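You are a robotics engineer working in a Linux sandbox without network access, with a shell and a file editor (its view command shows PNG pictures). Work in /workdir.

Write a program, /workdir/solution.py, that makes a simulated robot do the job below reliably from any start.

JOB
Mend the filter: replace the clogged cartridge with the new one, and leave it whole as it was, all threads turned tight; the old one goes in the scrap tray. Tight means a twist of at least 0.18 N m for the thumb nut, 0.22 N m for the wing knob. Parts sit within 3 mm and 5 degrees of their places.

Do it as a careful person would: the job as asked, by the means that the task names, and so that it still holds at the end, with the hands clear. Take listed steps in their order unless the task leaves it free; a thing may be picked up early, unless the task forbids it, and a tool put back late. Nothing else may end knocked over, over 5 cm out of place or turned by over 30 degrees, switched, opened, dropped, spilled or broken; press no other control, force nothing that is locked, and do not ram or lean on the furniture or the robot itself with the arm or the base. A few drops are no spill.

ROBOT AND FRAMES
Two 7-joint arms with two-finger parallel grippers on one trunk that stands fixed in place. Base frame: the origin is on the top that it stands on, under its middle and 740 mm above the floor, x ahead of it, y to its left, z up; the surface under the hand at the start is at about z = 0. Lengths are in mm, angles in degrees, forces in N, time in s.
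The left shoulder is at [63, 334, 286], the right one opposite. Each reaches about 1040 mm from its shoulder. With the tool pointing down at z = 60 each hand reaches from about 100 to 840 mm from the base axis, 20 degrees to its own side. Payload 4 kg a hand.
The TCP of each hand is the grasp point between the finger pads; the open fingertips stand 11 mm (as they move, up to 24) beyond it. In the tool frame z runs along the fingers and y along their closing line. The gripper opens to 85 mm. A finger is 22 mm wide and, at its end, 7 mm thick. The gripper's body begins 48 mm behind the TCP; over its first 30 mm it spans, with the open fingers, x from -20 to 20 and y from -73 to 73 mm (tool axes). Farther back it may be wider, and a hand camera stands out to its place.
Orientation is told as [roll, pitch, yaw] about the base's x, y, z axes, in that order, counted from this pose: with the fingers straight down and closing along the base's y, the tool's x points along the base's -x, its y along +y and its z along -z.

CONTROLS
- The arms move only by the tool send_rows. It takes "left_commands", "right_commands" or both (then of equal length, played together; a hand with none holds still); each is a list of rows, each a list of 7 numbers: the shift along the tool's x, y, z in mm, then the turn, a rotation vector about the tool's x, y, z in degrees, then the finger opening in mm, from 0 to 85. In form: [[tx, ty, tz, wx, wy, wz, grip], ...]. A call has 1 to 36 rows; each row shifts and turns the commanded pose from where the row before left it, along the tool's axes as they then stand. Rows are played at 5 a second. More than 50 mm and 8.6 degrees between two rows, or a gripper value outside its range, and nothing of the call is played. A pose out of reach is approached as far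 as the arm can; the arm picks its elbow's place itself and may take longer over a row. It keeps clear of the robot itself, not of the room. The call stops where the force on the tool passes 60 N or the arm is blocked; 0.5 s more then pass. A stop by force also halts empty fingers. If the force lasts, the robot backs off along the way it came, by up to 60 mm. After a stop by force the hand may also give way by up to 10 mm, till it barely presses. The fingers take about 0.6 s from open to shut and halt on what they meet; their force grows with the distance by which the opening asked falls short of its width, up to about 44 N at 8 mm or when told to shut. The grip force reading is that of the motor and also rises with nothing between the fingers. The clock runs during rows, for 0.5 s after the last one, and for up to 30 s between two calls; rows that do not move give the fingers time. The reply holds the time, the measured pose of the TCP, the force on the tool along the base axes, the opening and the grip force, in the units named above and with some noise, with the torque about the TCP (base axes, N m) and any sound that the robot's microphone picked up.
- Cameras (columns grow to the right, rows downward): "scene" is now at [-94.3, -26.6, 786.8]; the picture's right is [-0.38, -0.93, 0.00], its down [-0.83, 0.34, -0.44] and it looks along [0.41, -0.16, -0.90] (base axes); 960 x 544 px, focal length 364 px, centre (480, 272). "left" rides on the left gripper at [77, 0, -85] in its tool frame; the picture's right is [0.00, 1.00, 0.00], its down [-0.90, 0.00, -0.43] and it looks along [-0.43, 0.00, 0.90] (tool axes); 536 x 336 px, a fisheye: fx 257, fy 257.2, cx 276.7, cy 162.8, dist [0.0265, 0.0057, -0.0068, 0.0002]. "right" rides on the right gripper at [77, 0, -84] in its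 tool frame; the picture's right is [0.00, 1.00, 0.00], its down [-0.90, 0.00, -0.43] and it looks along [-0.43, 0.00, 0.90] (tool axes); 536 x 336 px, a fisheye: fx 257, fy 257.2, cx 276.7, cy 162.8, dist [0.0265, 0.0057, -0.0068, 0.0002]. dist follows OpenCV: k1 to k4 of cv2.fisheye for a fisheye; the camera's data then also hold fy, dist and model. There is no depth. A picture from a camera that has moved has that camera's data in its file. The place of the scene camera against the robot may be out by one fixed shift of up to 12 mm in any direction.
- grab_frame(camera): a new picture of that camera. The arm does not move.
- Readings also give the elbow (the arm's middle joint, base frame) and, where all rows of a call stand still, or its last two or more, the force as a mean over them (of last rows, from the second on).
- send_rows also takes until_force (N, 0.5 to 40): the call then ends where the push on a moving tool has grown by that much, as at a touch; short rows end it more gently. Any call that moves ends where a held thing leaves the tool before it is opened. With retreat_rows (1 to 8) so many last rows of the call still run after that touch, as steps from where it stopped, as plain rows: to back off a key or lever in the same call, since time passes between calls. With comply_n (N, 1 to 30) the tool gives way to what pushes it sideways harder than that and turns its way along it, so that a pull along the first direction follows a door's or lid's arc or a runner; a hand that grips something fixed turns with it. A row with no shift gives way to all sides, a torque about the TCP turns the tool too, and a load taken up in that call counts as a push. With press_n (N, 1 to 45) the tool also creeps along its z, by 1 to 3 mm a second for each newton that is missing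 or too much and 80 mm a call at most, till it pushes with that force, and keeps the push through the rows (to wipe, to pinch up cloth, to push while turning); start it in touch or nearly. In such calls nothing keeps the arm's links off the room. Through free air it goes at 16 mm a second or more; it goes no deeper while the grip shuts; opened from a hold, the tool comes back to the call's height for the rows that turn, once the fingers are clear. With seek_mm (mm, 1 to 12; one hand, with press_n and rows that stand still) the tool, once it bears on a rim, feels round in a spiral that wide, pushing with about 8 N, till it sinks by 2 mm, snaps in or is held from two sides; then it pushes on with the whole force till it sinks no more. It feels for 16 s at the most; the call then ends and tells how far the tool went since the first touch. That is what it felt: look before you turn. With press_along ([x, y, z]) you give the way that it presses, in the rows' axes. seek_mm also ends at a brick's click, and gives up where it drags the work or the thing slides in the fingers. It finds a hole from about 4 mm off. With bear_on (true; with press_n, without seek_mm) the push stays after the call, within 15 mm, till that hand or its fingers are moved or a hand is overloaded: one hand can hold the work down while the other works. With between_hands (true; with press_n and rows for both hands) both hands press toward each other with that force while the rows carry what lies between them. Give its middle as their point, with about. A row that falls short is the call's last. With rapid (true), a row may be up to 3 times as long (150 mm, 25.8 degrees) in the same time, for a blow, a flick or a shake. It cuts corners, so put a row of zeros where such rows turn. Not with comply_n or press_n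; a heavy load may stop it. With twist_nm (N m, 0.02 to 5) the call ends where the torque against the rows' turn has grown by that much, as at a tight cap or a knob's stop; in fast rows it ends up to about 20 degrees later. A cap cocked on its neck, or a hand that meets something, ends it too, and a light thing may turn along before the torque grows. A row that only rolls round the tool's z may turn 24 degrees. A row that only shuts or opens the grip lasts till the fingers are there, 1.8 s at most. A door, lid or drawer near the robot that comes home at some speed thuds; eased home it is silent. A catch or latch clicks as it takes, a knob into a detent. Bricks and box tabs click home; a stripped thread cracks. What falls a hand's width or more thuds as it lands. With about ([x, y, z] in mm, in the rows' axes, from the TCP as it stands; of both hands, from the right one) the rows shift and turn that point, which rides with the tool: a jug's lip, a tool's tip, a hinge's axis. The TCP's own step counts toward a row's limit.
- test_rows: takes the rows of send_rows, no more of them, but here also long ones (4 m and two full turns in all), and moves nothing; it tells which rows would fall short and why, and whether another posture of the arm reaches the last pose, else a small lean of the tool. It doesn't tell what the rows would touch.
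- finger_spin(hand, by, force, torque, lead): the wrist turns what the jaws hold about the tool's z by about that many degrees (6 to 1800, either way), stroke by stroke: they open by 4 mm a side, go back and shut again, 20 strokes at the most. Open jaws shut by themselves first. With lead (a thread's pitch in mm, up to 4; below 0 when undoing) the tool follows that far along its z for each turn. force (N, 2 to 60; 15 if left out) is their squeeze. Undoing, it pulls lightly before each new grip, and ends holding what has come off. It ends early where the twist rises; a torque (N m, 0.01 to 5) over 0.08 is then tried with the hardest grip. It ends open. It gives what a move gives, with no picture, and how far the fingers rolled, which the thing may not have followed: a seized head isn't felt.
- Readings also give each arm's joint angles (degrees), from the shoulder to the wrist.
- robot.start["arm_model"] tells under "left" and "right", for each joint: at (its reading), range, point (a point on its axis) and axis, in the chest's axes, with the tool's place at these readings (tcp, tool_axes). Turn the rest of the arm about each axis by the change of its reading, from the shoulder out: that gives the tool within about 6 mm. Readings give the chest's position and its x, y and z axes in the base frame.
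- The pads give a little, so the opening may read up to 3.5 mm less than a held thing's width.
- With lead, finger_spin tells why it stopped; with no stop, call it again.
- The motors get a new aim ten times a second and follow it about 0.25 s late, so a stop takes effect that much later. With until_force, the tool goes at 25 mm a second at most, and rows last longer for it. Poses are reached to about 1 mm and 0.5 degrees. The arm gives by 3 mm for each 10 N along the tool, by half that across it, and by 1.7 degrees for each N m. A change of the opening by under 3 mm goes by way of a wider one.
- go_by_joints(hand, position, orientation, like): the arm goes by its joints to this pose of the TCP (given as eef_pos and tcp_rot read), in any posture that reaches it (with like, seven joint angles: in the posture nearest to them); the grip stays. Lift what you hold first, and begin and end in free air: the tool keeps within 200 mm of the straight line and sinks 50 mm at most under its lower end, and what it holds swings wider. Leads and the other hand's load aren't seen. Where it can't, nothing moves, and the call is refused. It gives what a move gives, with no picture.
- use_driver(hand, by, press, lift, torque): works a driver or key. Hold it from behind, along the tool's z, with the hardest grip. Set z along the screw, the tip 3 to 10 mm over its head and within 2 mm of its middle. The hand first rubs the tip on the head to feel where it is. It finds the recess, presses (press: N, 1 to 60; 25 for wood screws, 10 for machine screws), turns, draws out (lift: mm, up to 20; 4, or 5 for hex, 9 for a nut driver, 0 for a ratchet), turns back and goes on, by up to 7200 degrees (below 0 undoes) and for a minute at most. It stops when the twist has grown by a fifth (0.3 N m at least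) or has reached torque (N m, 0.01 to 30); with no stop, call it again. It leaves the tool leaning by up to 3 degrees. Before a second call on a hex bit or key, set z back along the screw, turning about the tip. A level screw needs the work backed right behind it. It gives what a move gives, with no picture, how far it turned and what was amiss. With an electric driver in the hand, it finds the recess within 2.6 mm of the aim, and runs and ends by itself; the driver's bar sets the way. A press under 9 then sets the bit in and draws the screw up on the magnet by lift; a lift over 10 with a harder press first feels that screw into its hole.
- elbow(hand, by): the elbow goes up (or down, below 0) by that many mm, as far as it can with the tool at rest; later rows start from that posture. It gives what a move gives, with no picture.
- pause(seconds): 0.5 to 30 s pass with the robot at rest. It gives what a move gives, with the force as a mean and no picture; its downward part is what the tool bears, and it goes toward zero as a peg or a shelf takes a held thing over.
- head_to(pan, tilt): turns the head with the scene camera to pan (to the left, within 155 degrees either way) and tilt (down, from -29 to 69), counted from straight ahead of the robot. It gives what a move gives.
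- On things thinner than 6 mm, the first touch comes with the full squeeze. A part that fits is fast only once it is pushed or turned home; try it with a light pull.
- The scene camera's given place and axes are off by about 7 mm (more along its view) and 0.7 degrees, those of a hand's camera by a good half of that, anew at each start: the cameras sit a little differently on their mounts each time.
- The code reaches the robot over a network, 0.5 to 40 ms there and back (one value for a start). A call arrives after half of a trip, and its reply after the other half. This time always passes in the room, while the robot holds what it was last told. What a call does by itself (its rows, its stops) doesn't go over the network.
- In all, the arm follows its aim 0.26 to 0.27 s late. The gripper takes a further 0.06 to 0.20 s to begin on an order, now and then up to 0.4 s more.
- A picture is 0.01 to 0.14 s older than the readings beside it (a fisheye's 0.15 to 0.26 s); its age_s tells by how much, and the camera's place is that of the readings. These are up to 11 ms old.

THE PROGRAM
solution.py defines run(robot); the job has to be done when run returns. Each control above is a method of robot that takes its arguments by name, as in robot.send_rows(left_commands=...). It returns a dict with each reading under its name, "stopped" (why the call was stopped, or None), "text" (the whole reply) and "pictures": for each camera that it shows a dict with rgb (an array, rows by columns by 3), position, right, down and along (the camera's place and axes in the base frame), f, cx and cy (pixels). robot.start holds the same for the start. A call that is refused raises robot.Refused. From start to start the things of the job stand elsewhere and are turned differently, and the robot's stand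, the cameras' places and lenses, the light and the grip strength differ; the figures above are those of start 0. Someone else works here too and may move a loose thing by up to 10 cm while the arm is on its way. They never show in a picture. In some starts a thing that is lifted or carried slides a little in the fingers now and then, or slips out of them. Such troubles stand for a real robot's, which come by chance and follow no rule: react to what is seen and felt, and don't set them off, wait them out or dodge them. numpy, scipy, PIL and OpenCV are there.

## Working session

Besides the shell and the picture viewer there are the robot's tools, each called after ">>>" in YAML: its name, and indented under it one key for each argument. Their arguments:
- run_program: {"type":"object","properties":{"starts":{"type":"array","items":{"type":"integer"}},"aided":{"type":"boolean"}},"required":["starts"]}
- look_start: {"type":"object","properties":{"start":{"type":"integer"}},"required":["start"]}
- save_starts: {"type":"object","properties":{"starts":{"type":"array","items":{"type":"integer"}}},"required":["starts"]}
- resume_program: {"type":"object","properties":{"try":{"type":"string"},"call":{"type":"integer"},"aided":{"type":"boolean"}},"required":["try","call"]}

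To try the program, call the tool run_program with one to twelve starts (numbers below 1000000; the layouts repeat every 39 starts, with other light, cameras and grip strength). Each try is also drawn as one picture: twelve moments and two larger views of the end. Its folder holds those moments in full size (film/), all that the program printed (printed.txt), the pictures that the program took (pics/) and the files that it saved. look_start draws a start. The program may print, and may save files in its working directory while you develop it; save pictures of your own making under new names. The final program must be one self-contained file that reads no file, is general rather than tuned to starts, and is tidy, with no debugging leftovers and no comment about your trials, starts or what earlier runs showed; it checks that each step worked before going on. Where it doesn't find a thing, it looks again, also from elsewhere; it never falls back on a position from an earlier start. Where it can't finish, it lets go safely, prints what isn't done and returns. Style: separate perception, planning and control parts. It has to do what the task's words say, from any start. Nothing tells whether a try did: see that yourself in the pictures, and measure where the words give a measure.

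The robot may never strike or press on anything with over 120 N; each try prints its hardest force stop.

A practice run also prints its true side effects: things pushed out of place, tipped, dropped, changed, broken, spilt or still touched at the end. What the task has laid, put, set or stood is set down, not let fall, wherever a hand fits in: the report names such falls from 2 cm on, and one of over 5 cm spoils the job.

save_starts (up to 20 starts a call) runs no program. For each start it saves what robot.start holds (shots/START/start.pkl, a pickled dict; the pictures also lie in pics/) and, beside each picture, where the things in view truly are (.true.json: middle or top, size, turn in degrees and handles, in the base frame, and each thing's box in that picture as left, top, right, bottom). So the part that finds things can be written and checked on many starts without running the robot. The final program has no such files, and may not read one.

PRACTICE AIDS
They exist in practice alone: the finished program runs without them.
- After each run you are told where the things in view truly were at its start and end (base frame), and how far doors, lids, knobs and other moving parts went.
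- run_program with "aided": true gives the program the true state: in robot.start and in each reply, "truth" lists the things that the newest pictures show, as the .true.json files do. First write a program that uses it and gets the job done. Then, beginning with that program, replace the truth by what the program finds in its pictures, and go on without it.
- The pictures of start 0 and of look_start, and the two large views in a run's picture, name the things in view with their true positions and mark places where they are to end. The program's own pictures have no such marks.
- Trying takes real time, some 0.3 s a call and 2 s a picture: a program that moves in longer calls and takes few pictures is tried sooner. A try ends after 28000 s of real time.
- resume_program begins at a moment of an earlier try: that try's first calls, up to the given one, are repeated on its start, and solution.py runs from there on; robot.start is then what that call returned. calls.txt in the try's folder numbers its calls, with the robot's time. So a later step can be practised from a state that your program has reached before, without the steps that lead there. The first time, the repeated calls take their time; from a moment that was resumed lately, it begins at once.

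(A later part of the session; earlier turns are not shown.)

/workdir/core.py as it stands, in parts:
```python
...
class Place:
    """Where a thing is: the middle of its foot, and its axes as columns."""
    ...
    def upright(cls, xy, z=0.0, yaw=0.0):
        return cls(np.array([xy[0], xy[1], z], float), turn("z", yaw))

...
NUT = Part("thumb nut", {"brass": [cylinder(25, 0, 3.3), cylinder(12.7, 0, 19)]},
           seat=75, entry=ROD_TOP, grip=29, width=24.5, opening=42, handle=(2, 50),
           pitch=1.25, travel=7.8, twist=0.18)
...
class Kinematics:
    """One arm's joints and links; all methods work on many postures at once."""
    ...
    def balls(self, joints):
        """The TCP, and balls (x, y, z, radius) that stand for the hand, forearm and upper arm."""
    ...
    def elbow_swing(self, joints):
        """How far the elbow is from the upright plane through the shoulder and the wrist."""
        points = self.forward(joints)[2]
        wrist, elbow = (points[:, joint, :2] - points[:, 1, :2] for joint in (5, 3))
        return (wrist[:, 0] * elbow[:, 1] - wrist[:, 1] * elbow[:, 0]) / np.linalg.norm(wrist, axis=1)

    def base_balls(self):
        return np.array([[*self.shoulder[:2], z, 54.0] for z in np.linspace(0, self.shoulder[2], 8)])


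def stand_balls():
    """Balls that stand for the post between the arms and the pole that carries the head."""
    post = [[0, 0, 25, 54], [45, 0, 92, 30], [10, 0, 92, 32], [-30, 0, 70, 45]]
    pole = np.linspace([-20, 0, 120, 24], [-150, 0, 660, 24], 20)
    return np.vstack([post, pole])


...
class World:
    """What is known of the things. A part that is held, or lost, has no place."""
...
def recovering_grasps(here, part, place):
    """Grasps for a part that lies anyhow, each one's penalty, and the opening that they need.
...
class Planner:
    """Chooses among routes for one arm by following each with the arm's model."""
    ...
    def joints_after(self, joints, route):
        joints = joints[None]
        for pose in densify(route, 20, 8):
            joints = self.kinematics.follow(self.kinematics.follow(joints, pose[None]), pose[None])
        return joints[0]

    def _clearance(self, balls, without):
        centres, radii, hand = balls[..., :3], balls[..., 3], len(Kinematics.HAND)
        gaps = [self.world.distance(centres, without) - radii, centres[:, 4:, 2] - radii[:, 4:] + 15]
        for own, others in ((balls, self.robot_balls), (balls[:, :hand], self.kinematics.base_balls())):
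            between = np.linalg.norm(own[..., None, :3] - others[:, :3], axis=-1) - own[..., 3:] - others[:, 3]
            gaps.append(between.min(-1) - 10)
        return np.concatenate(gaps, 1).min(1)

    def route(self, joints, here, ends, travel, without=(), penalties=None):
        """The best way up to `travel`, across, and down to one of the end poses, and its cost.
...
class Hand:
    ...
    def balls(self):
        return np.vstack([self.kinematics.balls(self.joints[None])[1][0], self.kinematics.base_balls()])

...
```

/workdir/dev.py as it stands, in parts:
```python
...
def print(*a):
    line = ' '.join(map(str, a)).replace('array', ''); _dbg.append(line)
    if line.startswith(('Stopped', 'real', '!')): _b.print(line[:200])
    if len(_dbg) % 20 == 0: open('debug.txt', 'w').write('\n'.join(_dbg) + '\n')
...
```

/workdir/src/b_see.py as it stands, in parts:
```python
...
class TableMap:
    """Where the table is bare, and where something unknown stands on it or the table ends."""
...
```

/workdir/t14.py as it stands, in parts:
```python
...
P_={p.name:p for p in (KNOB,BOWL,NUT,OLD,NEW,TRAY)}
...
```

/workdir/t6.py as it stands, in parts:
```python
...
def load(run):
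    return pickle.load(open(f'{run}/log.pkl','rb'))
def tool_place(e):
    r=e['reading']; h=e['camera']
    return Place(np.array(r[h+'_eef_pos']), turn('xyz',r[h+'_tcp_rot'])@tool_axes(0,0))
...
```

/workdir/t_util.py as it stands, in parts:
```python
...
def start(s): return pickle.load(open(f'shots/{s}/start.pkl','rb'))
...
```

```bash
cd /workdir && grep -v "risen\|  left " runs/029_start3/debug.txt | cut -c1-220 | head -90; echo; grep -v "risen\|  left " runs/029_start25/debug.txt | cut -c1-220
```

```text
find the filter (0 s)
  scene: scrap tray [(([ 218., -257.]), 0.92)]
  scene: new cartridge [(([112., -74.]), 0.9), (([ 459., -181.]), 0.7)]
  route to [ 166.   59.  195. -225.    0.] cost 9
  route to [159.  53. 190.  30.  35.] cost 61
  filter [164.9  50.5] knob 90.3 mount [-2.1  0.6  3.9 -0.5 -0.1  0.5] 0.96
  scene: scrap tray [(([ 217., -266.]), 0.92)]
  scene: new cartridge [(([111., -82.]), 0.9), (([ 458., -190.]), 0.7)]
take off the wing knob (35 s)
    [state1 saved after call 19]
  route to [165.  50. 143.  90.   0.] cost 13
    [call 28 t=49.2] in hand wing knob: off [ 0.5 -0.2 -0.5] tilt 0 tcp z 143.8 gap 20.1
! found wing knob [-0.08, -0.05, -0.06, 0.03, -0.06, -0.08, -0.05, -0.03, -0.03, -0.04, -0.05, -0.01, -0.02, -0.04] -62.0
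  route to [ 306.  102.   27. -212.    0.] cost 15
take off the bowl (172 s)
    [state2 saved after call 74]
  route to [ 165.   50.  127. -227.    0.] cost 8
    [call 83 t=183.9] in hand filter bowl: off [-0.2  0.3  0.3] tilt 0 tcp z 157.2 gap 34.0
  route to [ 287.  -95.   99. -242.    0.] cost 6
take off the thumb nut (197 s)
    [state3 saved after call 89]
  route to [ 165.   50.  104. -242.    0.] cost 7
    [call 96 t=207.2] in hand thumb nut: off [ 0.4  0.1 -0.5] tilt 0 tcp z 104.2 gap 24.4
! found thumb nut [-0.19, -0.09, -0.12, -0.01, -0.07, -0.02, 0.01, 0.01, 0.02, 0.01, -0.03, -0.01, 0.0, -0.05] -58.0
  route to [ 293.   28.   29. -319.    0.] cost 132
  route to [293.  28.  29.  41.   0.] cost 115
  hand: thumb nut [(([294. ,  29.8]), 0.95), (([294. ,  29.7]), 0.95)]
  hand: thumb nut [(([293.8,  29.9]), 0.96), (([293.8,  29.8]), 0.95)]
  route to [293.  28.  29.  41.   0.] cost 118
  route to [292.  28.  29.  42.   0.] cost 121
  hand: thumb nut [(([292.4,  27.7]), 0.95), (([292.4,  27.7]), 0.95)]
  hand: thumb nut [(([292.1,  27.6]), 0.96), (([292.1,  27.6]), 0.95)]
  route to [293.  28.  29.  42.   0.] cost 116
  route to [293.  28.  29.  41.   0.] cost 110
  hand: thumb nut [(([293.3,  28.6]), 0.95), (([293.3,  28.6]), 0.94)]
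  hand: thumb nut [(([293. ,  28.5]), 0.96), (([293. ,  28.5]), 0.95)]
  route to [293.  28.  29.  41.   0.] cost 115
  route to [294.  28.  29.  42.   0.] cost 110
  hand: thumb nut [(([293.1,  28.3]), 0.95), (([293.1,  28.3]), 0.95)]
  hand: thumb nut [(([292.9,  28.1]), 0.95), (([292.9,  28.1]), 0.95)]
  route to [293.  28.  29.  42.   0.] cost 112
  route to [293.  28.  29.  42.   0.] cost 112
  hand: thumb nut [(([292. ,  28.9]), 0.95), (([292. ,  28.9]), 0.95)]
  hand: thumb nut [(([291.7,  29.3]), 0.96), (([291.7,  29.3]), 0.96)]
  route to [293.  28.  29.  42.   0.] cost 111
  route to [293.  28.  29.  42.   0.] cost 111
  hand: thumb nut [(([291.8,  27.4]), 0.95), (([291.9,  27.4]), 0.95)]
  hand: thumb nut [(([291.8,  27.1]), 0.97), (([291.8,  27.1]), 0.96)]
  route to [293.  28.  29.  42.   0.] cost 112
  route to [293.  28.  29.  42.   0.] cost 108
  hand: thumb nut [(([293.6,  29.9]), 0.95), (([293.6,  29.9]), 0.95)]
  hand: thumb nut [(([293.4,  29.8]), 0.95), (([293.4,  29.8]), 0.95)]
  route to [293.  28.  30.  42.   0.] cost 111
  route to [292.  29.  29.  42.   0.] cost 105
  hand: thumb nut [(([292.8,  28. ]), 0.95), (([292.8,  28. ]), 0.95)]
  hand: thumb nut [(([292.5,  27.6]), 0.96), (([292.5,  27.6]), 0.95)]
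  route to [293.  28.  29.  42.   0.] cost 110
  route to [293.  28.  29.  42.   0.] cost 109
  hand: thumb nut [(([292.7,  27.8]), 0.95), (([292.7,  27.8]), 0.95)]
  hand: thumb nut [(([292.5,  28. ]), 0.96), (([292.5,  28.1]), 0.96)]
  route to [293.  28.  29.  42.   0.] cost 110
  route to [293.  28.  29.  42.   0.] cost 103
  hand: thumb nut [(([292.7,  28.1]), 0.95), (([292.7,  28.1]), 0.95)]
  hand: thumb nut [(([292.3,  28. ]), 0.96), (([292.3,  28. ]), 0.96)]
  route to [293.  28.  29.  42.   0.] cost 109
  route to [293.  28.  29.  42.   0.] cost 106
  hand: thumb nut [(([293.8,  28.9]), 0.95), (([293.8,  28.9]), 0.94)]
  hand: thumb nut [(([293.6,  28.9]), 0.95), (([293.6,  28.9]), 0.94)]
  route to [293.  28.  29.  42.   0.] cost 109
Stopped: the thumb nut could not be brought to its place. Not done: take off the thumb nut; put the clogged cartridge in the scrap tray; fit the new cartridge; turn the thumb nut tight; fit the bowl; turn the wing knob t
real time 954 calls 348 clock 614.9 slips 0 seeks 0

find the filter (0 s)
  scene: scrap tray [(([871., -59.]), 0.89)]
  scene: new cartridge [(([881., 280.]), 0.41)]
  route to [ 603.  -72.  195. -195.    0.] cost 3
  route to [ 599.  -79.  190. -210.   35.] cost 18
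  filter [599.3 -85. ] knob 0.4 mount [ 3.2 -1.9  3.5  0.1  0.2  0.2] 0.90
  scene: scrap tray [(([867., -72.]), 0.89)]
  scene: new cartridge [(([878., 266.]), 0.41)]
take off the wing knob (40 s)
    [state1 saved after call 22]
  route to [ 599.  -85.  143. -180.    0.] cost 17
    [call 32 t=54.7] in hand wing knob: off [ 0.7 -0.1 -0.5] tilt 0 tcp z 143.3 gap 20.0
! found wing knob [-0.03, -0.03, -0.04, -0.09, -0.02, -0.04, 0.01, 0.01, 0.0, 0.03, -0.03, -0.06, 0.01, -0.05] 27.0
  route to [ 625.   63.   27. -152.    0.] cost 17
take off the bowl (193 s)
    [state2 saved after call 80]
  route to [ 599.  -85.  127. -197.    0.] cost 8
    [call 89 t=206.8] in hand filter bowl: off [0.2 0.4 0.8] tilt 0 tcp z 158.0 gap 32.5
  route to [ 402. -157.  100. -227.    0.] cost 1311
take off the thumb nut (222 s)
    [state3 saved after call 95]
  route to [ 599.  -85.  104. -227.    0.] cost 3
    [call 106 t=234.9] in hand thumb nut: off [ 0.4 -0.5 -0.5] tilt 0 tcp z 103.6 gap 25.9
! found thumb nut [-0.11, -0.09, -0.09, -0.05, 0.01, 0.0, -0.05, 0.03, -0.02, 0.01, 0.03, 0.05, -0.04, -0.01] 27.0
  route to [ 454.   37.   29. -199.    0.] cost 18
put the clogged cartridge in the scrap tray (370 s)
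    [state4 saved after call 153]
  route to [ 599.  -85.   62. -184.   35.] cost 17
    [call 162 t=385.4] in hand clogged cartridge: off [0.6 0.5 0.4] tilt 0 tcp z 92.8 gap 55.9
  route to [ 708.   36.  251. -214.   35.] cost 4
  tray: [(([864.6, -66.9]), 0.95), (([864.6, -66.9]), 0.95)]
  route to [ 865.  -67.   31. -189.   45.] cost 91
    [call 171 t=403.4] MOVED clogged cartridge: [867.0, -68.0, 29.0] -> [868.0, -68.0, 24.0] tilt 0 yaw -5.0 [864.9 -68.1  34.7]
  route to [ 690.   13.  251. -205.   35.] cost 4
  tray: [(([864.6, -67.6]), 0.96), (([864.6, -67.6]), 0.96)]
fit the new cartridge (411 s)
    [state5 saved after call 176]
  route to [ 878.  266.   27. -145.   35.] cost 5991
    [call 177 t=415.3] MOVED leaflet: [694.0, 298.0, 133.0] -> [693.0, 313.0, 133.0] tilt 0 yaw 11.0 [876.9 267.  124.3]
  hand: new cartridge [(([816.8, 268.9]), 0.24), (([853.9, 283.5]), 0.17)]
  route to [ 847.  264.  210. -175.   25.] cost 5033
  route to [ 875.  297.  210. -265.   25.] cost 103251
  inspect: new cartridge [(([832., 278.,  68.]), 80, 0.57), (([834., 279.,  65.]), 94, 0.52), (([815., 281.,  22.]), 22, 0.51), (([854., 268., 169.]), 43, 0.18)]
  route to [ 829.  277.   80. -168.   15.] cost 10076
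Stopped: there is no safe way for the arm. Not done: fit the new cartridge; turn the thumb nut tight; fit the bowl; turn the wing knob tight; draw back.
    [call 186 send_rows] stopped=None heard=None ['left hand out of reach, approached as far as the arm can: row 3 (row 3: joint 4 at its end (1 is at the shoulder); short']
    [call 186] left off aim 485.8 mm 78.7 deg, 19 rows, q [  7.   62.9   4.9   2.2   0.4  90.2 -10.8]
real time 713 calls 187 clock 434.3 slips 0 seeks 0
```

```bash
cd /workdir && grep -v "risen\|  left " runs/029_start1/debug.txt | cut -c1-220; grep "tight \|stops" runs/029_start[046]/debug.txt | cut -c1-200
```

```text
find the filter (0 s)
  scene: scrap tray [(([ 259., -215.]), 0.94)]
  scene: new cartridge [(([129., -58.]), 0.88), (([480., -10.]), 0.69)]
  route to [ 204.  104.  195. -135.    0.] cost 11
  route to [213. 100. 190. -75.  35.] cost 32
  filter [215.3 100.4] knob 90.3 mount [-4.  -1.6 -1.6  0.3 -0.5  0.3] 0.91
  scene: scrap tray [(([ 270., -219.]), 0.94)]
  scene: new cartridge [(([140., -61.]), 0.88), (([492., -14.]), 0.69)]
take off the wing knob (36 s)
    [state1 saved after call 19]
  route to [215. 100. 143. -90.   0.] cost 14
    [call 26 t=48.7] in hand wing knob: off [-0.4 -0.4 -0.5] tilt 0 tcp z 142.7 gap 20.0
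! found wing knob [-0.08, -0.05, -0.05, -0.05, -0.05, 0.0, -0.04, 0.02, -0.05, 0.01, -0.01, -0.02, -0.02, 0.03] -63.0
  route to [ 273.  -59.   27. -107.    0.] cost 18
take off the bowl (184 s)
    [state2 saved after call 72]
  route to [ 215.  100.  127. -107.    0.] cost 6
    [call 78 t=194.3] in hand filter bowl: off [-0.6 -0.3 -0.2] tilt 0 tcp z 157.7 gap 32.4
  route to [ 215.  310.   99. -137.    0.] cost 13
take off the thumb nut (208 s)
    [state3 saved after call 84]
  route to [ 215.  100.  104. -137.    0.] cost 8
    [call 90 t=217.1] in hand thumb nut: off [-0.4  0.1 -0.5] tilt 0 tcp z 104.6 gap 25.4
! found thumb nut [-0.18, -0.15, -0.07, -0.04, 0.06, 0.01, 0.06, 0.01, 0.02, 0.05, -0.04, 0.0, -0.03, -0.01] -62.0
  route to [338. 145.  29. -19.   0.] cost 28
put the clogged cartridge in the scrap tray (344 s)
    [state4 saved after call 138]
  route to [215. 100.  62. -49.  35.] cost 64
    [call 144 t=358.2] in hand clogged cartridge: off [-0.1  0.4  0.1] tilt 0 tcp z 92.2 gap 55.0
  route to [ 397. -364.  251.  -49.   35.] cost 73
  tray: [(([ 268. , -218.9]), 0.64), (([ 267.8, -219. ]), 0.59)]
  route to [ 268. -219.   31.   -1.   35.] cost 270
  route to [ 433. -318.  251.  -31.   35.] cost 124
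  tray: [(([ 269.2, -220.4]), 0.93), (([ 269.2, -220.4]), 0.93)]
fit the new cartridge (385 s)
    [state5 saved after call 157]
  route to [140. -61.  27.  -1.  35.] cost 65
  hand: new cartridge [(([139.3, -62.5]), 0.98), (([139.3, -62.5]), 0.98)]
  hand: new cartridge [(([139.1, -62.7]), 0.84), (([139.1, -62.7]), 0.84)]
    [call 167 t=399.9] in hand new cartridge: off [1.1 0.  0.2] tilt 0 tcp z 67.3 gap 55.7
  route to [215. 101.  62. -46.  35.] cost 58
  new cartridge stops -0.2 over its place
turn the thumb nut tight (413 s)
    [state6 saved after call 175]
  route to [338. 145.  29. -16.   0.] cost 38
  hand: thumb nut [(([338.9, 144.9]), 0.96), (([338.9, 144.9]), 0.96)]
  hand: thumb nut [(([338.7, 144.9]), 0.97), (([338.7, 144.8]), 0.96)]
    [call 185 t=426.4] in hand thumb nut: off [ 0.2  0.1 -0.4] tilt 0 tcp z 69.5 gap 24.0
  route to [215. 101. 112. -91.   0.] cost 14
    [call 186 send_rows] stopped=stopped in row 8 (right hand): the held thing left the tool; the commanded pose is now the measured one heard=None []
    [call 186 t=428.7] in hand thumb nut: off [-17.9  17.3 161.3] tilt 0 tcp z 191.3 gap 0.1
  the thumb nut slipped from the fingers
  route to [282. 171. 206. -44.   0.] cost 19
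  route to [275. 113. 206.  31.   0.] cost 66
  route to [ 330.   92.  206. -254.    0.] cost 214
  inspect: thumb nut [(([340., 145.,  11.]), 3, 0.89), (([340., 145.,  11.]), 3, 0.89), (([340., 145.,  11.]), 3, 0.89), (([340., 145.,  10.]), 3, 0.89), (([340., 145.,  11.]), 3, 0.89), (([340., 145.,  11.]), 3, 0.89)]
  route to [ 341.  146.   30. -209.   15.] cost 182
    [call 205 t=472.1] in hand thumb nut: off [-0.3 -1.   1.4] tilt 0 tcp z 60.0 gap 25.1
  route to [ 93. 145.  30. -29.  16.] cost 87
  route to [ 94. 146.  29. -13.   0.] cost 28
  hand: thumb nut [(([ 93.1, 146.7]), 0.95), (([ 93.1, 146.7]), 0.94)]
  hand: thumb nut [(([ 93.2, 146.6]), 0.96), (([ 93.2, 146.6]), 0.95)]
  route to [215. 101. 111. -88.   0.] cost 18
  thumb nut stops -0.5 over its place
  tight True after 2 gap 23.6 [ 0.1  0.  -0.1]
! left thumb nut [-0.36, -0.28, -0.27, -0.19, -0.05, -0.1, -0.05, -0.07, -0.08, 0.01, -0.02, 0.01, 0.01, 0.02] 169.0
  tight True after 1 gap 23.6 [-0.  -0.  -0.2]
fit the bowl (643 s)
    [state7 saved after call 282]
  route to [ 215.  311.   99. -136.    0.] cost 14
  hand: bowl [(([215.7, 310.5]), 0.9), (([215.7, 310.5]), 0.9)]
  hand: bowl [(([215.8, 310.3]), 0.91), (([215.8, 310.3]), 0.91)]
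    [call 297 t=661.5] in hand filter bowl: off [-0.  -0.   0.7] tilt 0 tcp z 138.4 gap 32.7
  route to [ 215.  100.  127. -120.    0.] cost 7
  bowl stops 0.5 over its place
turn the wing knob tight (674 s)
    [state8 saved after call 304]
  route to [ 274.  -59.   27. -107.    0.] cost 5
  hand: wing knob [(([273.5, -60.3]), 0.69), (([273.5, -60.3]), 0.69)]
  hand: wing knob [(([274. , -60.2]), 0.82), (([274. , -60.2]), 0.82)]
    [call 320 t=691.4] in hand wing knob: off [-0.8 -0.  -0.3] tilt 0 tcp z 67.5 gap 20.4
  route to [215. 101. 150. -98.   0.] cost 4
  wing knob stops -0.4 over its place
  tight True after 20 gap 18.9 [-0.1  0.  -0. ]
! left wing knob [-0.03, -0.13, -0.14, -0.22, -0.19, -0.19, -0.21, -0.12, -0.2, -0.25, -0.13, -0.1, -0.05, -0.12] -129.0
  tight True after 4 gap 18.7 [ 0.1 -0.   0. ]
draw back (838 s)
    [state9 saved after call 376]
real time 1330 calls 378 clock 846.3 slips 1 seeks 0
runs/029_start0/debug.txt:  new cartridge stops 2.2 over its place
runs/029_start0/debug.txt:  new cartridge stops 1.2 over its place
runs/029_start0/debug.txt:turn the thumb nut tight (429 s)
runs/029_start0/debug.txt:  thumb nut stops 0.1 over its place
runs/029_start0/debug.txt:  tight True after 2 gap 23.7 [ 0.  -0.1 -0.3]
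runs/029_start0/debug.txt:  tight True after 1 gap 23.8 [ 0.1 -0.1 -0.2]
runs/029_start0/debug.txt:  bowl stops 0.2 over its place
runs/029_start0/debug.txt:turn the wing knob tight (614 s)
runs/029_start0/debug.txt:  wing knob stops 8.1 over its place
runs/029_start0/debug.txt:  wing knob stops -0.3 over its place
runs/029_start0/debug.txt:  tight True after 50 gap 19.0 [ 0.1 -0.1 -0. ]
runs/029_start0/debug.txt:  tight True after 27 gap 18.7 [ 0.3  0.1 -0.1]
runs/029_start4/debug.txt:  new cartridge stops -0.3 over its place
runs/029_start4/debug.txt:turn the thumb nut tight (427 s)
runs/029_start4/debug.txt:  thumb nut stops 9.5 over its place
runs/029_start4/debug.txt:  thumb nut stops -0.8 over its place
runs/029_start4/debug.txt:  tight True after 2 gap 23.8 [0.2 0.1 0.1]
runs/029_start4/debug.txt:  tight True after 1 gap 23.7 [ 0.1  0.1 -0.1]
runs/029_start4/debug.txt:  bowl stops 0.1 over its place
runs/029_start4/debug.txt:turn the wing knob tight (612 s)
runs/029_start4/debug.txt:  wing knob stops -0.0 over its place
runs/029_start4/debug.txt:  tight True after 24 gap 18.7 [0.1 0.  0. ]
runs/029_start4/debug.txt:  tight True after 3 gap 18.8 [ 0.  -0.  -0.1]
runs/029_start6/debug.txt:  new cartridge stops 0.1 over its place
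runs/029_start6/debug.txt:turn the thumb nut tight (465 s)
runs/029_start6/debug.txt:  thumb nut stops -0.3 over its place
runs/029_start6/debug.txt:  tight True after 4 gap 23.8 [-0.2 -0.  -0.1]
runs/029_start6/debug.txt:  tight True after 7 gap 23.6 [-0.1  0.  -0.2]
runs/029_start6/debug.txt:  bowl stops 0.2 over its place
runs/029_start6/debug.txt:turn the wing knob tight (652 s)
runs/029_start6/debug.txt:  wing knob stops -0.9 over its place
runs/029_start6/debug.txt:  tight True after 54 gap 18.8 [-0.1 -0.  -0.1]
runs/029_start6/debug.txt:  tight True after 18 gap 18.9 [-0.  -0.2 -0. ]
```

```bash
cd /workdir && grep -v "risen\|  left \|state" runs/029_start6/debug.txt | cut -c1-200 | sed -n 8,80p; grep -h "cost [0-9][0-9][0-9]" runs/029_start[04]/debug.txt; cat t6.py t14.py lg.py t_util.py | head -90
```

```text
  scene: new cartridge [(([661.,  56.]), 0.88), (([689., 205.]), 0.69)]
take off the wing knob (37 s)
  route to [ 599.  -85.  143. -180.    0.] cost 11
    [call 32 t=53.4] in hand wing knob: off [ 0.6  0.2 -0.5] tilt 0 tcp z 143.4 gap 19.8
! found wing knob [-0.06, 0.03, -0.06, -0.05, -0.04, -0.08, -0.03, -0.03, -0.01, -0.01, -0.01, -0.01, -0.01, 0.05] 28.0
  route to [ 573. -232.   27. -152.    0.] cost 8
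take off the bowl (181 s)
  route to [ 599.  -85.  127. -152.    0.] cost 1
    [call 89 t=194.0] in hand filter bowl: off [-0.5 -0.9 22.8] tilt 0 tcp z 149.7 gap 5.7
    [call 89] right off aim 7.4 mm 0.4 deg, 8 rows, q [28.4 45.6  8.5 67.3 -6.6 67.4  7.6]
  the bowl slipped from the fingers
    [call 91] right off aim 7.3 mm 0.0 deg, 5 rows, q [28.3 43.2  8.5 62.8 -6.1 74.2  7.1]
  route to [ 642.  -63.  206. -152.    0.] cost 1
  route to [ 632. -121.  206. -227.    0.] cost 20
  route to [589. -39. 206. -77.   0.] cost 30
  inspect: bowl [(([599., -84.,  73.]), 0, 0.71), (([599., -84.,  73.]), 0, 0.71), (([599., -84.,  73.]), 0, 0.7), (([599., -84.,  73.]), 0, 0.7), (([599., -84.,  73.]), 0, 0.68), (([599., -84.,  73.]
  route to [ 599.  -85.  127. -137.    0.] cost 8
    [call 112 t=233.9] in hand filter bowl: off [ 0.2 -0.7  1. ] tilt 0 tcp z 156.7 gap 33.5
  route to [ 402. -157.   99. -137.    0.] cost 2
take off the thumb nut (248 s)
  route to [ 599.  -85.  104. -138.    0.] cost 2
    [call 130 t=261.4] in hand thumb nut: off [ 0.2  0.6 -0.5] tilt 0 tcp z 103.9 gap 25.4
! found thumb nut [-0.07, -0.15, -0.16, -0.07, 0.02, -0.03, 0.03, 0.0, 0.0, 0.05, -0.04, -0.03, 0.01, -0.01] 27.0
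  route to [ 548.   56.   29. -125.    0.] cost 7
put the clogged cartridge in the scrap tray (386 s)
  route to [ 599.  -85.   62. -199.   35.] cost 36
    [call 188 t=402.2] in hand clogged cartridge: off [1.  0.9 0.7] tilt 0 tcp z 93.3 gap 55.2
  route to [ 749. -117.  251. -154.   35.] cost 10
  tray: [(([919.3, -30.2]), 0.95), (([919.3, -30.1]), 0.93)]
  route to [ 919.  -30.   31. -180.   45.] cost 91
    [call 197 t=422.0] MOVED clogged cartridge: [921.0, -32.0, 28.0] -> [921.0, -32.0, 24.0] tilt 0 yaw 18.0 [919.1 -31.5  35.6]
  route to [ 733.  -79.  251. -165.   35.] cost 4
  tray: [(([919. , -29.9]), 0.97), (([919. , -29.9]), 0.97)]
fit the new cartridge (430 s)
  route to [661.  56.  27. -75.  35.] cost 34
  hand: new cartridge [(([658.8,  60.5]), 0.99), (([658.8,  60.5]), 0.98)]
  hand: new cartridge [(([658.9,  60.3]), 0.99), (([658.9,  60.3]), 0.99)]
    [call 218 t=449.9] in hand new cartridge: off [-0.6 -0.1 -0.6] tilt 0 tcp z 68.2 gap 56.6
  route to [600. -85.  62. -45.  35.] cost 55
  new cartridge stops 0.1 over its place
turn the thumb nut tight (465 s)
  route to [ 548.   56.   29. -120.    0.] cost 17
  hand: thumb nut [(([547.4,  57.1]), 0.94), (([547.4,  57.1]), 0.94)]
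  hand: thumb nut [(([547.8,  57.3]), 0.96), (([547.8,  57.3]), 0.95)]
    [call 239 t=481.6] in hand thumb nut: off [ 0.3  0.4 -0.2] tilt 0 tcp z 68.8 gap 23.8
  route to [ 599.  -85.  112. -135.    0.] cost 7
  thumb nut stops -0.3 over its place
  tight True after 4 gap 23.8 [-0.2 -0.  -0.1]
! left thumb nut [-0.27, -0.3, -0.54, -0.33, -0.09, -0.08, -0.14, 0.03, -0.03, -0.02, -0.07, 0.07, 0.03, -0.02] 30.0
  tight True after 7 gap 23.6 [-0.1  0.  -0.2]
fit the bowl (619 s)
  route to [ 402. -158.   99. -155.    0.] cost 2
  hand: bowl [(([ 401. , -157.5]), 0.92), (([ 401. , -157.5]), 0.92)]
  hand: bowl [(([ 400.6, -157.8]), 0.91), (([ 400.6, -157.8]), 0.91)]
    [call 313 t=638.7] in hand filter bowl: off [0.6 0.5 0.7] tilt 0 tcp z 139.2 gap 31.8
  route to [ 599.  -85.  127. -155.    0.] cost 2
  bowl stops 0.2 over its place
turn the wing knob tight (652 s)
  route to [ 573. -232.   27. -152.    0.] cost 2
  hand: wing knob [(([ 573.3, -232.5]), 0.8), (([ 573.3, -232.5]), 0.79)]
    [call 325 t=657.5] MOVED wing knob: [574.0, -233.0, 12.0] -> [612.0, -315.0, 12.0] tilt 0 yaw 28.0 [ 573.7 -232.9   51.2]
  hand: wing knob [(([ 573.3, -232.5]), 0.0)]
  route to [ 616. -210.  206. -152.    0.] cost 1
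  route to [ 606. -267.  206. -227.    0.] cost 16
  route to [ 562. -186.  206.  -77.    0.] cost 34
  inspect: wing knob [(([ 611., -315.,   12.]), 1, 0.76), (([ 611., -315.,   12.]), 1, 0.76), (([ 611., -315.,   12.]), 1, 0.76), (([ 611., -315.,   11.]), 161, 0.44)]
  route to [ 611. -315.   28. -152.    0.] cost 19
    [call 347 t=693.9] in hand wing knob: off [ 0.8  0.6 -1.6] tilt 1 tcp z 58.5 gap 20.1
  route to [ 599.  -85.  150. -152.    0.] cost 9
  wing knob stops -0.9 over its place
  tight True after 54 gap 18.8 [-0.1 -0.  -0.1]
! left wing knob [-0.04, -0.08, -0.4, -0.27, -0.32, -0.21, -0.15, -0.23, -0.07, -0.13, -0.19, -0.2, -0.18, -0.16] 13.0
  tight True after 18 gap 18.9 [-0.  -0.2 -0. ]
  route to [ 271. -319.   31. -270.   35.] cost 480
  route to [ 232.  -32.  251. -274.   35.] cost 104
  route to [ 160.  -49.   27. -240.   35.] cost 544
from t_util import *
import glob,sys
def load(run):
    return pickle.load(open(f'{run}/log.pkl','rb'))
def tool_place(e):
    r=e['reading']; h=e['camera']
    return Place(np.array(r[h+'_eef_pos']), turn('xyz',r[h+'_tcp_rot'])@tool_axes(0,0))
def picture(e,mount=None):
    r=e['reading']; h=e['camera']; v=View(e['pic'],e['mount'] if mount is None else mount)
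    hid=v.behind(stand_balls())|v.covered(finger_solids(r[h+'_finger_gap']),tool_place(e),2)|v.beyond_lens()
    return Picture(v,hid)
if __name__=='__main__':
  for run in sorted(glob.glob('runs/026_*')):
    L=[e for e in load(run) if e['camera']!='scene']
    Ps=[picture(e) for e in L]; T=L[-1]['truth']
    c=np.array(T['wing knob']['centre'][:2]); yaw=T['wing knob']['yaw']
    pl,ky,m,q=calibrate(Ps,Place.upright(c+3,0,yaw))
    out=[]
    for P in Ps:
        o=Outline(P,KNOB.solids,'red',P.hidden,lambda v:Place.upright(v,116,v[2])); v=fit([o],[*pl.xy,ky],100,(3,2))
        above=P.hidden|P.view.covered([*FILTER_SOLIDS[1:],cylinder(46,0,110)],pl,4)
        o2=Outline(P,[box(*PLATE[:2],0,PLATE[2])],'slate',above,lambda v:Place.upright(v,0,v[2])); w=fit([o2],[*pl.xy,pl.yaw],100,(3,2))
        R=turn('z',tool_place(L[Ps.index(P)]).tool_pose[3])[:2,:2]
        out.append(np.r_[(v[:2]-c)@R,(w[:2]-c)@R].round(1))
    print(run[5:],(pl.xy-c).round(2),m.round(1),*out)
    if run.endswith('t2'):
        save([draw(P,[([box(*PLATE[:2],0,PLATE[2])],pl),(KNOB.solids,Place.upright(pl.xy,116,ky))],[*c,70],half=125,k=2) for P in Ps],cols=3)
from t6 import *
import time
P_={p.name:p for p in (KNOB,BOWL,NUT,OLD,NEW,TRAY)}
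def tname(n): return {'bowl':'filter bowl'}.get(n,n)
if __name__=='__main__':
  ims=[]
  for name in sys.argv[1:]:
    part=P_[name]
    for run in sorted(glob.glob('runs/028_*')):
        out=[]
        for e in load(run):
            if e['held']!=name or e['camera']=='scene': continue
            T=tool_place(e); pose=T.tool_pose; P=picture(e)
            guess=Place.upright(pose,pose[2]-part.grip,pose[3])
            pl,sc=Finder(part,[P]).refine(guess,Finder.IN_HAND)
            t=e['truth'][tname(name)]; R=turn('z',pose[3])
            err=(pl.put(part.middle)-t['centre'])@R
            tilt=np.degrees(np.arcsin((pl.axes[:,2]@R)[0]))
            out.append(f"{e['where'][:3]}{e['n']}:{err[0]:+.1f},{err[1]:+.1f},{err[2]:+.1f} t{tilt:+.0f}/{t['tilt']:.0f} s{sc:.2f}")
            if run[-1] in '2' and len(ims)<10: ims.append(draw(P,[(s,pl) for s in part.marks.values()],pl.put(part.middle),half=100,k=2))
        print(name[:5],run[-1],' | '.join(out))
  save(ims,cols=5)
# montage of logged pictures: lg.py run first last [cols]
from t6 import *
def annotate(im,text):
    im=np.ascontiguousarray(im); cv2.putText(im,text,(4,14),0,.5,(255,0,0),1); return im
if __name__=='__main__':
    L=load('runs/'+sys.argv[1]); a,b=int(sys.argv[2]),int(sys.argv[3])
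    ims=[annotate(cv2.resize((255*(np.asarray(e['pic']['rgb'])/255)**.75).astype(np.uint8),(536,336)),f"{e['n']} {e['where']} {e['part']}") for e in L if a<=e['n']<=b]
    save(ims,cols=int(sys.argv[4]) if len(sys.argv)>4 else 3)
import json,pickle,numpy as np
from core import *
def start(s): return pickle.load(open(f'shots/{s}/start.pkl','rb'))
def truths(s):
    th={}
    for c in ('scene','left','right'):
        for t in json.load(open(f'shots/{s}/pics/000_{c}.true.json'))['things']:
            if 'centre' in t: th.setdefault(t['name'],t)
    return th
def robot_balls(d):
    B=[stand_balls()]
    for h in ('left','right'):
        K=Kinematics(d,h); B+= [K.balls(np.array([d[h+'_joint angles']]))[1][0],K.base_balls()]
    return np.vstack(B)
def tool_of(pic):
    ax=np.array([pic['right'],pic['down'],pic['along']],float)
    loc=np.array([[0,1,0],[-.9025,0,-.4306],[-.4306,0,.9025]])
    R=ax.T@loc; p=np.array(pic['position'])-R@[76.4,0.4,-84.7]
    return Place(p,R)
def handpic(f,gap=85,mount=np.zeros(6)):
    d=pickle.load(open(f,'rb')); pic=d['pic']; r=d['r']
    gap=r.get('left_finger_gap',gap)
    v=View(pic,mount); T=tool_of(pic)
    hid=v.covered(finger_solids(gap),T,2)
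    return Picture(v,hid),T
def draw(P,items,centre=None,half=70,k=3,gamma=.7):
    v=P.view; im=(255*(v.rgb/255)**gamma).astype(np.uint8)
    im[P.hidden]=im[P.hidden]*.7+np.array([0,0,70])
    im=cv2.resize(im,None,fx=k,fy=k,interpolation=cv2.INTER_CUBIC)
    for solids,place in items:
        pts,_=v.contour(solids,place)
        for u in (v.project(place.put(pts))+.5)*k-.5: cv2.circle(im,tuple(int(round(x)) for x in u),1,(0,255,0),-1) if k>2 else cv2.circle(im,tuple(int(round(x)) for x in u),0,(0,255,0),-1)
    if centre is not None:
```

View /workdir/runs/029_start25/film.png

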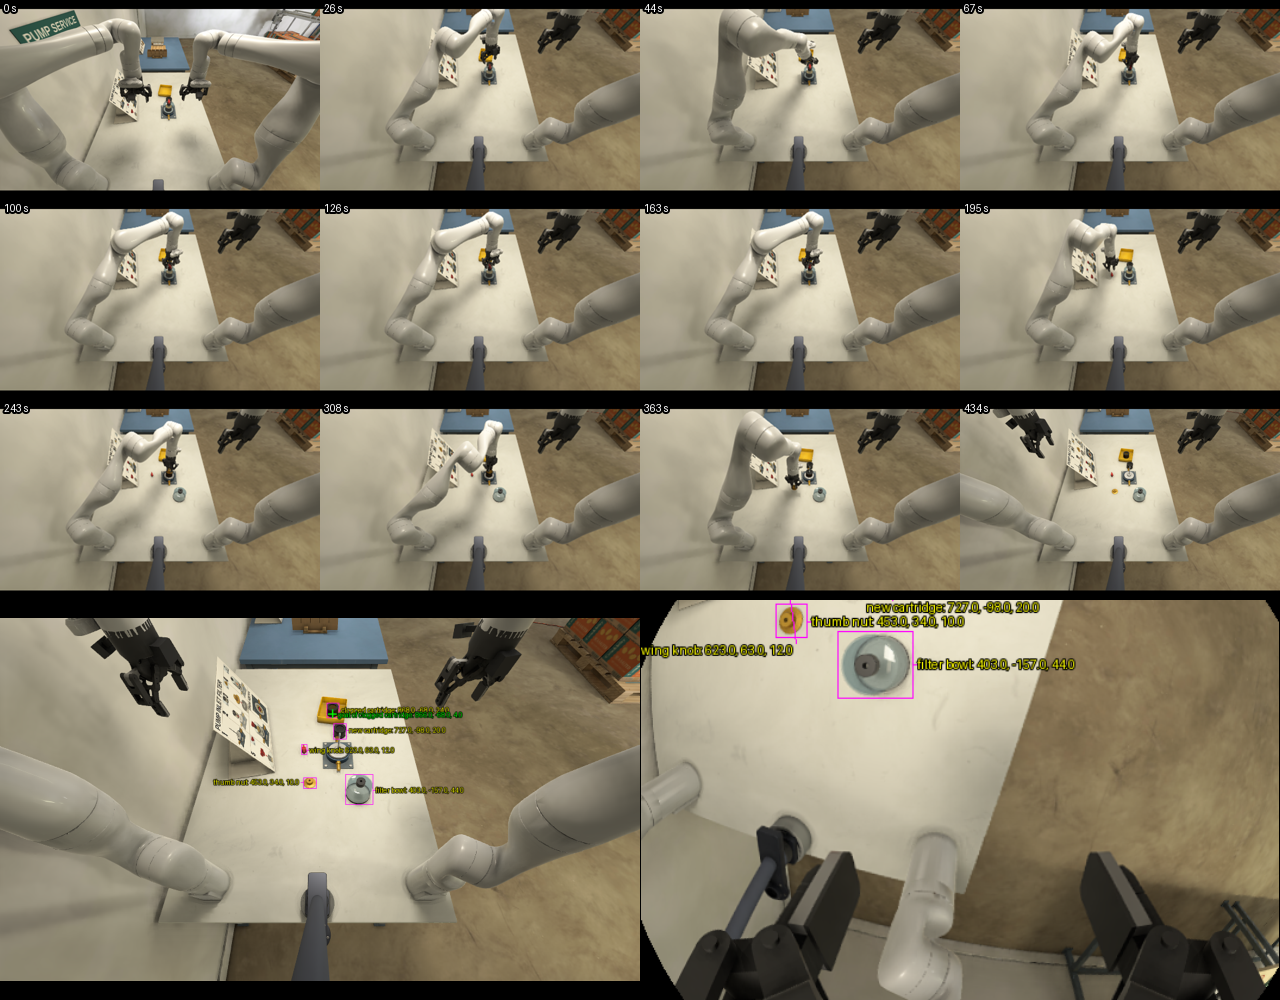

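```bash
cd /workdir && cat > t20.py <<'EOF'
from t14 import *
def world_of(run,step,e=None):
    S=pickle.load(open(f'{run}/state{step}.pkl','rb')); W=World()
    W.filter=Place(*S['filter']); W.table=TableMap.__new__(TableMap); W.table.__dict__.update(S['table'])
    W.places={P_[n]:Place(*q) for n,q in S['places'].items()}
    if e is not None: W.places={P_[n]:Place(o,a) for n,o,a in e['things'] if n!='filter'}
    return W,S
def planner_of(s,side,W,e):
    d=start(s%39); K={h:Kinematics(d,h) for h in ('left','right')}; o='left' if side=='right' else 'right'
    return Planner(K[side],W,np.vstack([stand_balls(),K[o].balls(np.array([e['reading'][o+'_joint angles']]))[1][0],K[o].base_balls()]))
if __name__=='__main__':
    np.set_printoptions(precision=1,suppress=True,linewidth=200)
    run='runs/029_start1'; L=load(run)
    for e in L:
        if e['camera']!='scene': print(e['n'],e['where'],np.array(e['reading'][e['side']+'_joint angles']),tool_place(e).tool_pose)
    e=[e for e in L if 'inspect' in e['where']][-1]; W,S=world_of(run,6,e)
    pl=planner_of(1,e['side'],W,e); q=np.array(e['reading'][e['side']+'_joint angles']); here=tool_place(e).tool_pose
    print(pl.kinematics.limits)
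    place=Place.upright([340,145]); W.places[NUT]=place
    ends,pen,_=recovering_grasps(here,NUT,place)
    for lean in (0,15):
        m=ends[:,4]==lean
        r,c=pl.route(q,here,ends[m],190,(NUT,),pen[m]); print(lean,r,c,pl.joints_after(q,r))
EOF
OMP_NUM_THREADS=1 python3 t20.py; ls runs | tr '\n' ' '; cat only_survey.py
```

```text
6 calibrate/survey [ 85.6  22.3  20.7  86.6  -8.1  72.3 -19.1] [ 204.8  103.9  269.4 -135.2    0.2]
10 calibrate/survey [ 38.9  35.5 -50.3  92.9  29.1  65.7  38.8] [213.3 100.2 195.4 -45.    0.2]
13 calibrate/survey [113.   43.   74.5  95.9 -42.9  75.1 -75.6] [ 213.8  100.3  195.1 -225.2    0. ]
16 calibrate/survey [ 73.6  25.9   4.9  94.7  -2.4  59.2 -23.2] [ 213.5   99.9  194.5 -135.3    0.3]
19 calibrate/survey [ 12.3  27.5 -53.6 121.7 -10.7  16.5  56.9] [213.2 100.5 190.1 -75.   34.8]
149 glances/find_tray [-20.8  29.3  -0.7  88.6 -15.7  93.4 154.7] [ 397.3 -363.2  251.9  -48.9   35. ]
157 glances/find_tray [-15.2  36.  -11.8  77.6  -8.   98.5 154.2] [ 433.4 -317.4  251.6  -30.5   34.9]
160 look/pick_up [ 25.   33.9 -28.8 118.9 -14.6  53.4 137.9] [139.6 -62.  124.2  -0.6  34.8]
163 look/pick_up [ 26.9  41.8 -26.5 121.1 -13.4  43.9 140.2] [138.9 -63.2  68.   -0.6  34.8]
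178 look/pick_up [ 53.6  42.5 -10.2  79.4   7.8  58.5  98.9] [338.8 144.2 125.3 -15.9   0.1]
182 look/pick_up [54.1 49.2 -9.7 82.5  9.7 49.3 97.3] [338.4 144.5  46.8 -15.9   0. ]
190 inspect/search [62.9 37.  -5.8 73.1  4.1 70.1 67.6] [282.4 170.1 205.8 -43.5  -0.3]
193 inspect/search [ 48.7  32.3 -24.8  85.2  14.5  65.7 134.9] [275.9 113.  205.3  31.1  -0.2]
197 inspect/search [  84.5   35.8   45.8   85.1  -26.2   70.3 -108.9] [ 329.7   92.2  206.3 -253.6    0.2]
215 look/pick_up [84.1 34.  -3.  95.6  2.7 50.4 78.4] [ 93.7 145.9 125.3 -13.3  -0.4]
218 look/pick_up [83.9 41.7 -3.3 99.3  4.1 39.1 77.1] [ 93.6 146.6  47.2 -13.3  -0.4]
287 look/pick_up [ 73.9  56.8  -7.   42.4   5.6  81.5 -34.3] [ 214.6  310.5  159.6 -135.6   -0.5]
290 look/pick_up [ 73.7  58.5  -6.9  46.6   5.8  75.5 -34.4] [ 215.5  310.4  117.2 -135.6   -0.5]
307 look/pick_up [ 42.7  21.1 -11.6 120.6   7.   38.7  14. ] [ 272.9  -59.6  124.8 -106.9    0. ]
311 look/pick_up [ 43.4  31.6 -10.7 124.5  13.   25.   18.2] [273.9 -59.9  50.8 -97.5   0. ]
[[-175.  175.]
 [-126.  126.]
 [-175.  175.]
 [   2.  145.]
 [-175.  175.]
 [-117.  117.]
 [-175.  175.]]
0 [[ 329.7   92.2  206.3 -253.6    0.2]
 [ 329.7   92.2  206.3 -253.6    0.2]
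 [ 334.9  118.6  198.2 -253.6    0.1]
 [ 340.   145.   190.  -253.6    0. ]
 [ 340.   145.    29.  -253.6    0. ]] 199.70937618031928 [  79.8   54.7   37.5   84.3  -37.8   54.1 -105. ]
15 [[ 329.7   92.2  206.3 -253.6    0.2]
 [ 329.7   92.2  206.3 -253.6    0.2]
 [ 334.9  118.6  198.2 -231.1    7.6]
 [ 340.   145.   190.  -208.6   15. ]
 [ 340.   145.    29.  -208.6   15. ]] 176.95567216974567 [ 86.3  55.1  34.1  83.7 -16.7  48.6 -82.2]
002_start1 004_start0 005_start0 006_start0 007_start0 008_start0 009_start0 010_start0 011_start0 012_start0 013_start0 014_start0 015_start0 016_start0 017_start0 018_start0 019_start0 020_start0 021_start0 022_start0 023_start0 024_start0 025_start0 026_start1 026_start15 026_start2 026_start20 026_start25 026_start3 026_start35 026_start4 026_start5 026_start6 026_start7 026_start9 027_start0 027_start1 027_start2 027_start6 027_start7 027_start9 028_start0 028_start1 028_start2 028_start3 028_start4 028_start6 029_start0 029_start1 029_start25 029_start3 029_start4 029_start6 Job.steps = lambda self: [("find the filter", self.survey)]
```

```bash
cd /workdir && cat >> t20.py <<'EOF'
    m=ends[:,4]==0
    for end,p in list(zip(ends[m],pen[m]))[20:42:2]:
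        r,c=pl.route(q,here,end[None],190,(NUT,),np.array([p])); qa=pl.joints_after(q,r)
        print(end,p,round(c),qa,pl.kinematics.elbow_swing(np.array([q,qa])),pl._clearance(pl.kinematics.balls(qa[None])[1],(NUT,)))
    print(pen[ends[:,4]==15][:3])
EOF
OMP_NUM_THREADS=1 python3 t20.py | tail -12
```

```text
[ 340.   145.    29.  -283.6    0. ] 0.0 267 [  83.    56.7   44.    84.4  -43.8   57.  -131. ] [109.5 136.6] [16.]
[ 340.   145.    29.  -253.6    0. ] 0.0 200 [  79.8   54.7   37.5   84.3  -37.8   54.1 -105. ] [109.5 115.9] [17.7]
[ 340.   145.    29.  -223.6    0. ] 0.0 426 [ 76.5  53.1  30.9  84.1 -31.6  51.6 -79.4] [109.5  95.1] [7.]
[ 340.   145.    29.  -193.6    0. ] 0.0 1124 [ 73.1  51.8  24.6  84.  -25.4  49.7 -53.9] [109.5  74.7] [-5.]
[ 340.   145.    29.  -163.6    0. ] 0.0 1093 [ 69.7  51.   18.3  83.8 -19.1  48.3 -28.5] [109.5  54.6] [0.]
[ 340.   145.    29.  -133.6    0. ] 0.0 995 [ 66.2  50.5  12.1  83.6 -12.7  47.3  -3.3] [109.5  34.9] [12.]
[ 340.   145.    29.  -103.6    0. ] 0.0 577 [62.8 50.2  6.  83.4 -6.4 46.7 21.9] [109.5  15.5] [16.]
[340.  145.   29.  -73.6   0. ] 0.0 584 [59.4 50.3  0.  83.3 -0.  46.5 47.1] [109.5  -3.8] [17.7]
[340.  145.   29.  -43.6   0. ] 0.0 578 [56.  50.6 -6.  83.1  6.4 46.7 72.2] [109.5 -23.1] [25.4]
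[340.  145.   29.  -13.6   0. ] 0.0 579 [ 52.6  51.2 -12.1  82.9  12.8  47.3  97.4] [109.5 -42.4] [42.]
[340.  145.   29.   16.4   0. ] 0.0 581 [ 49.3  52.1 -18.1  82.7  19.2  48.3 122.7] [109.5 -61.9] [27.3]
[90. 90. 90.]
```

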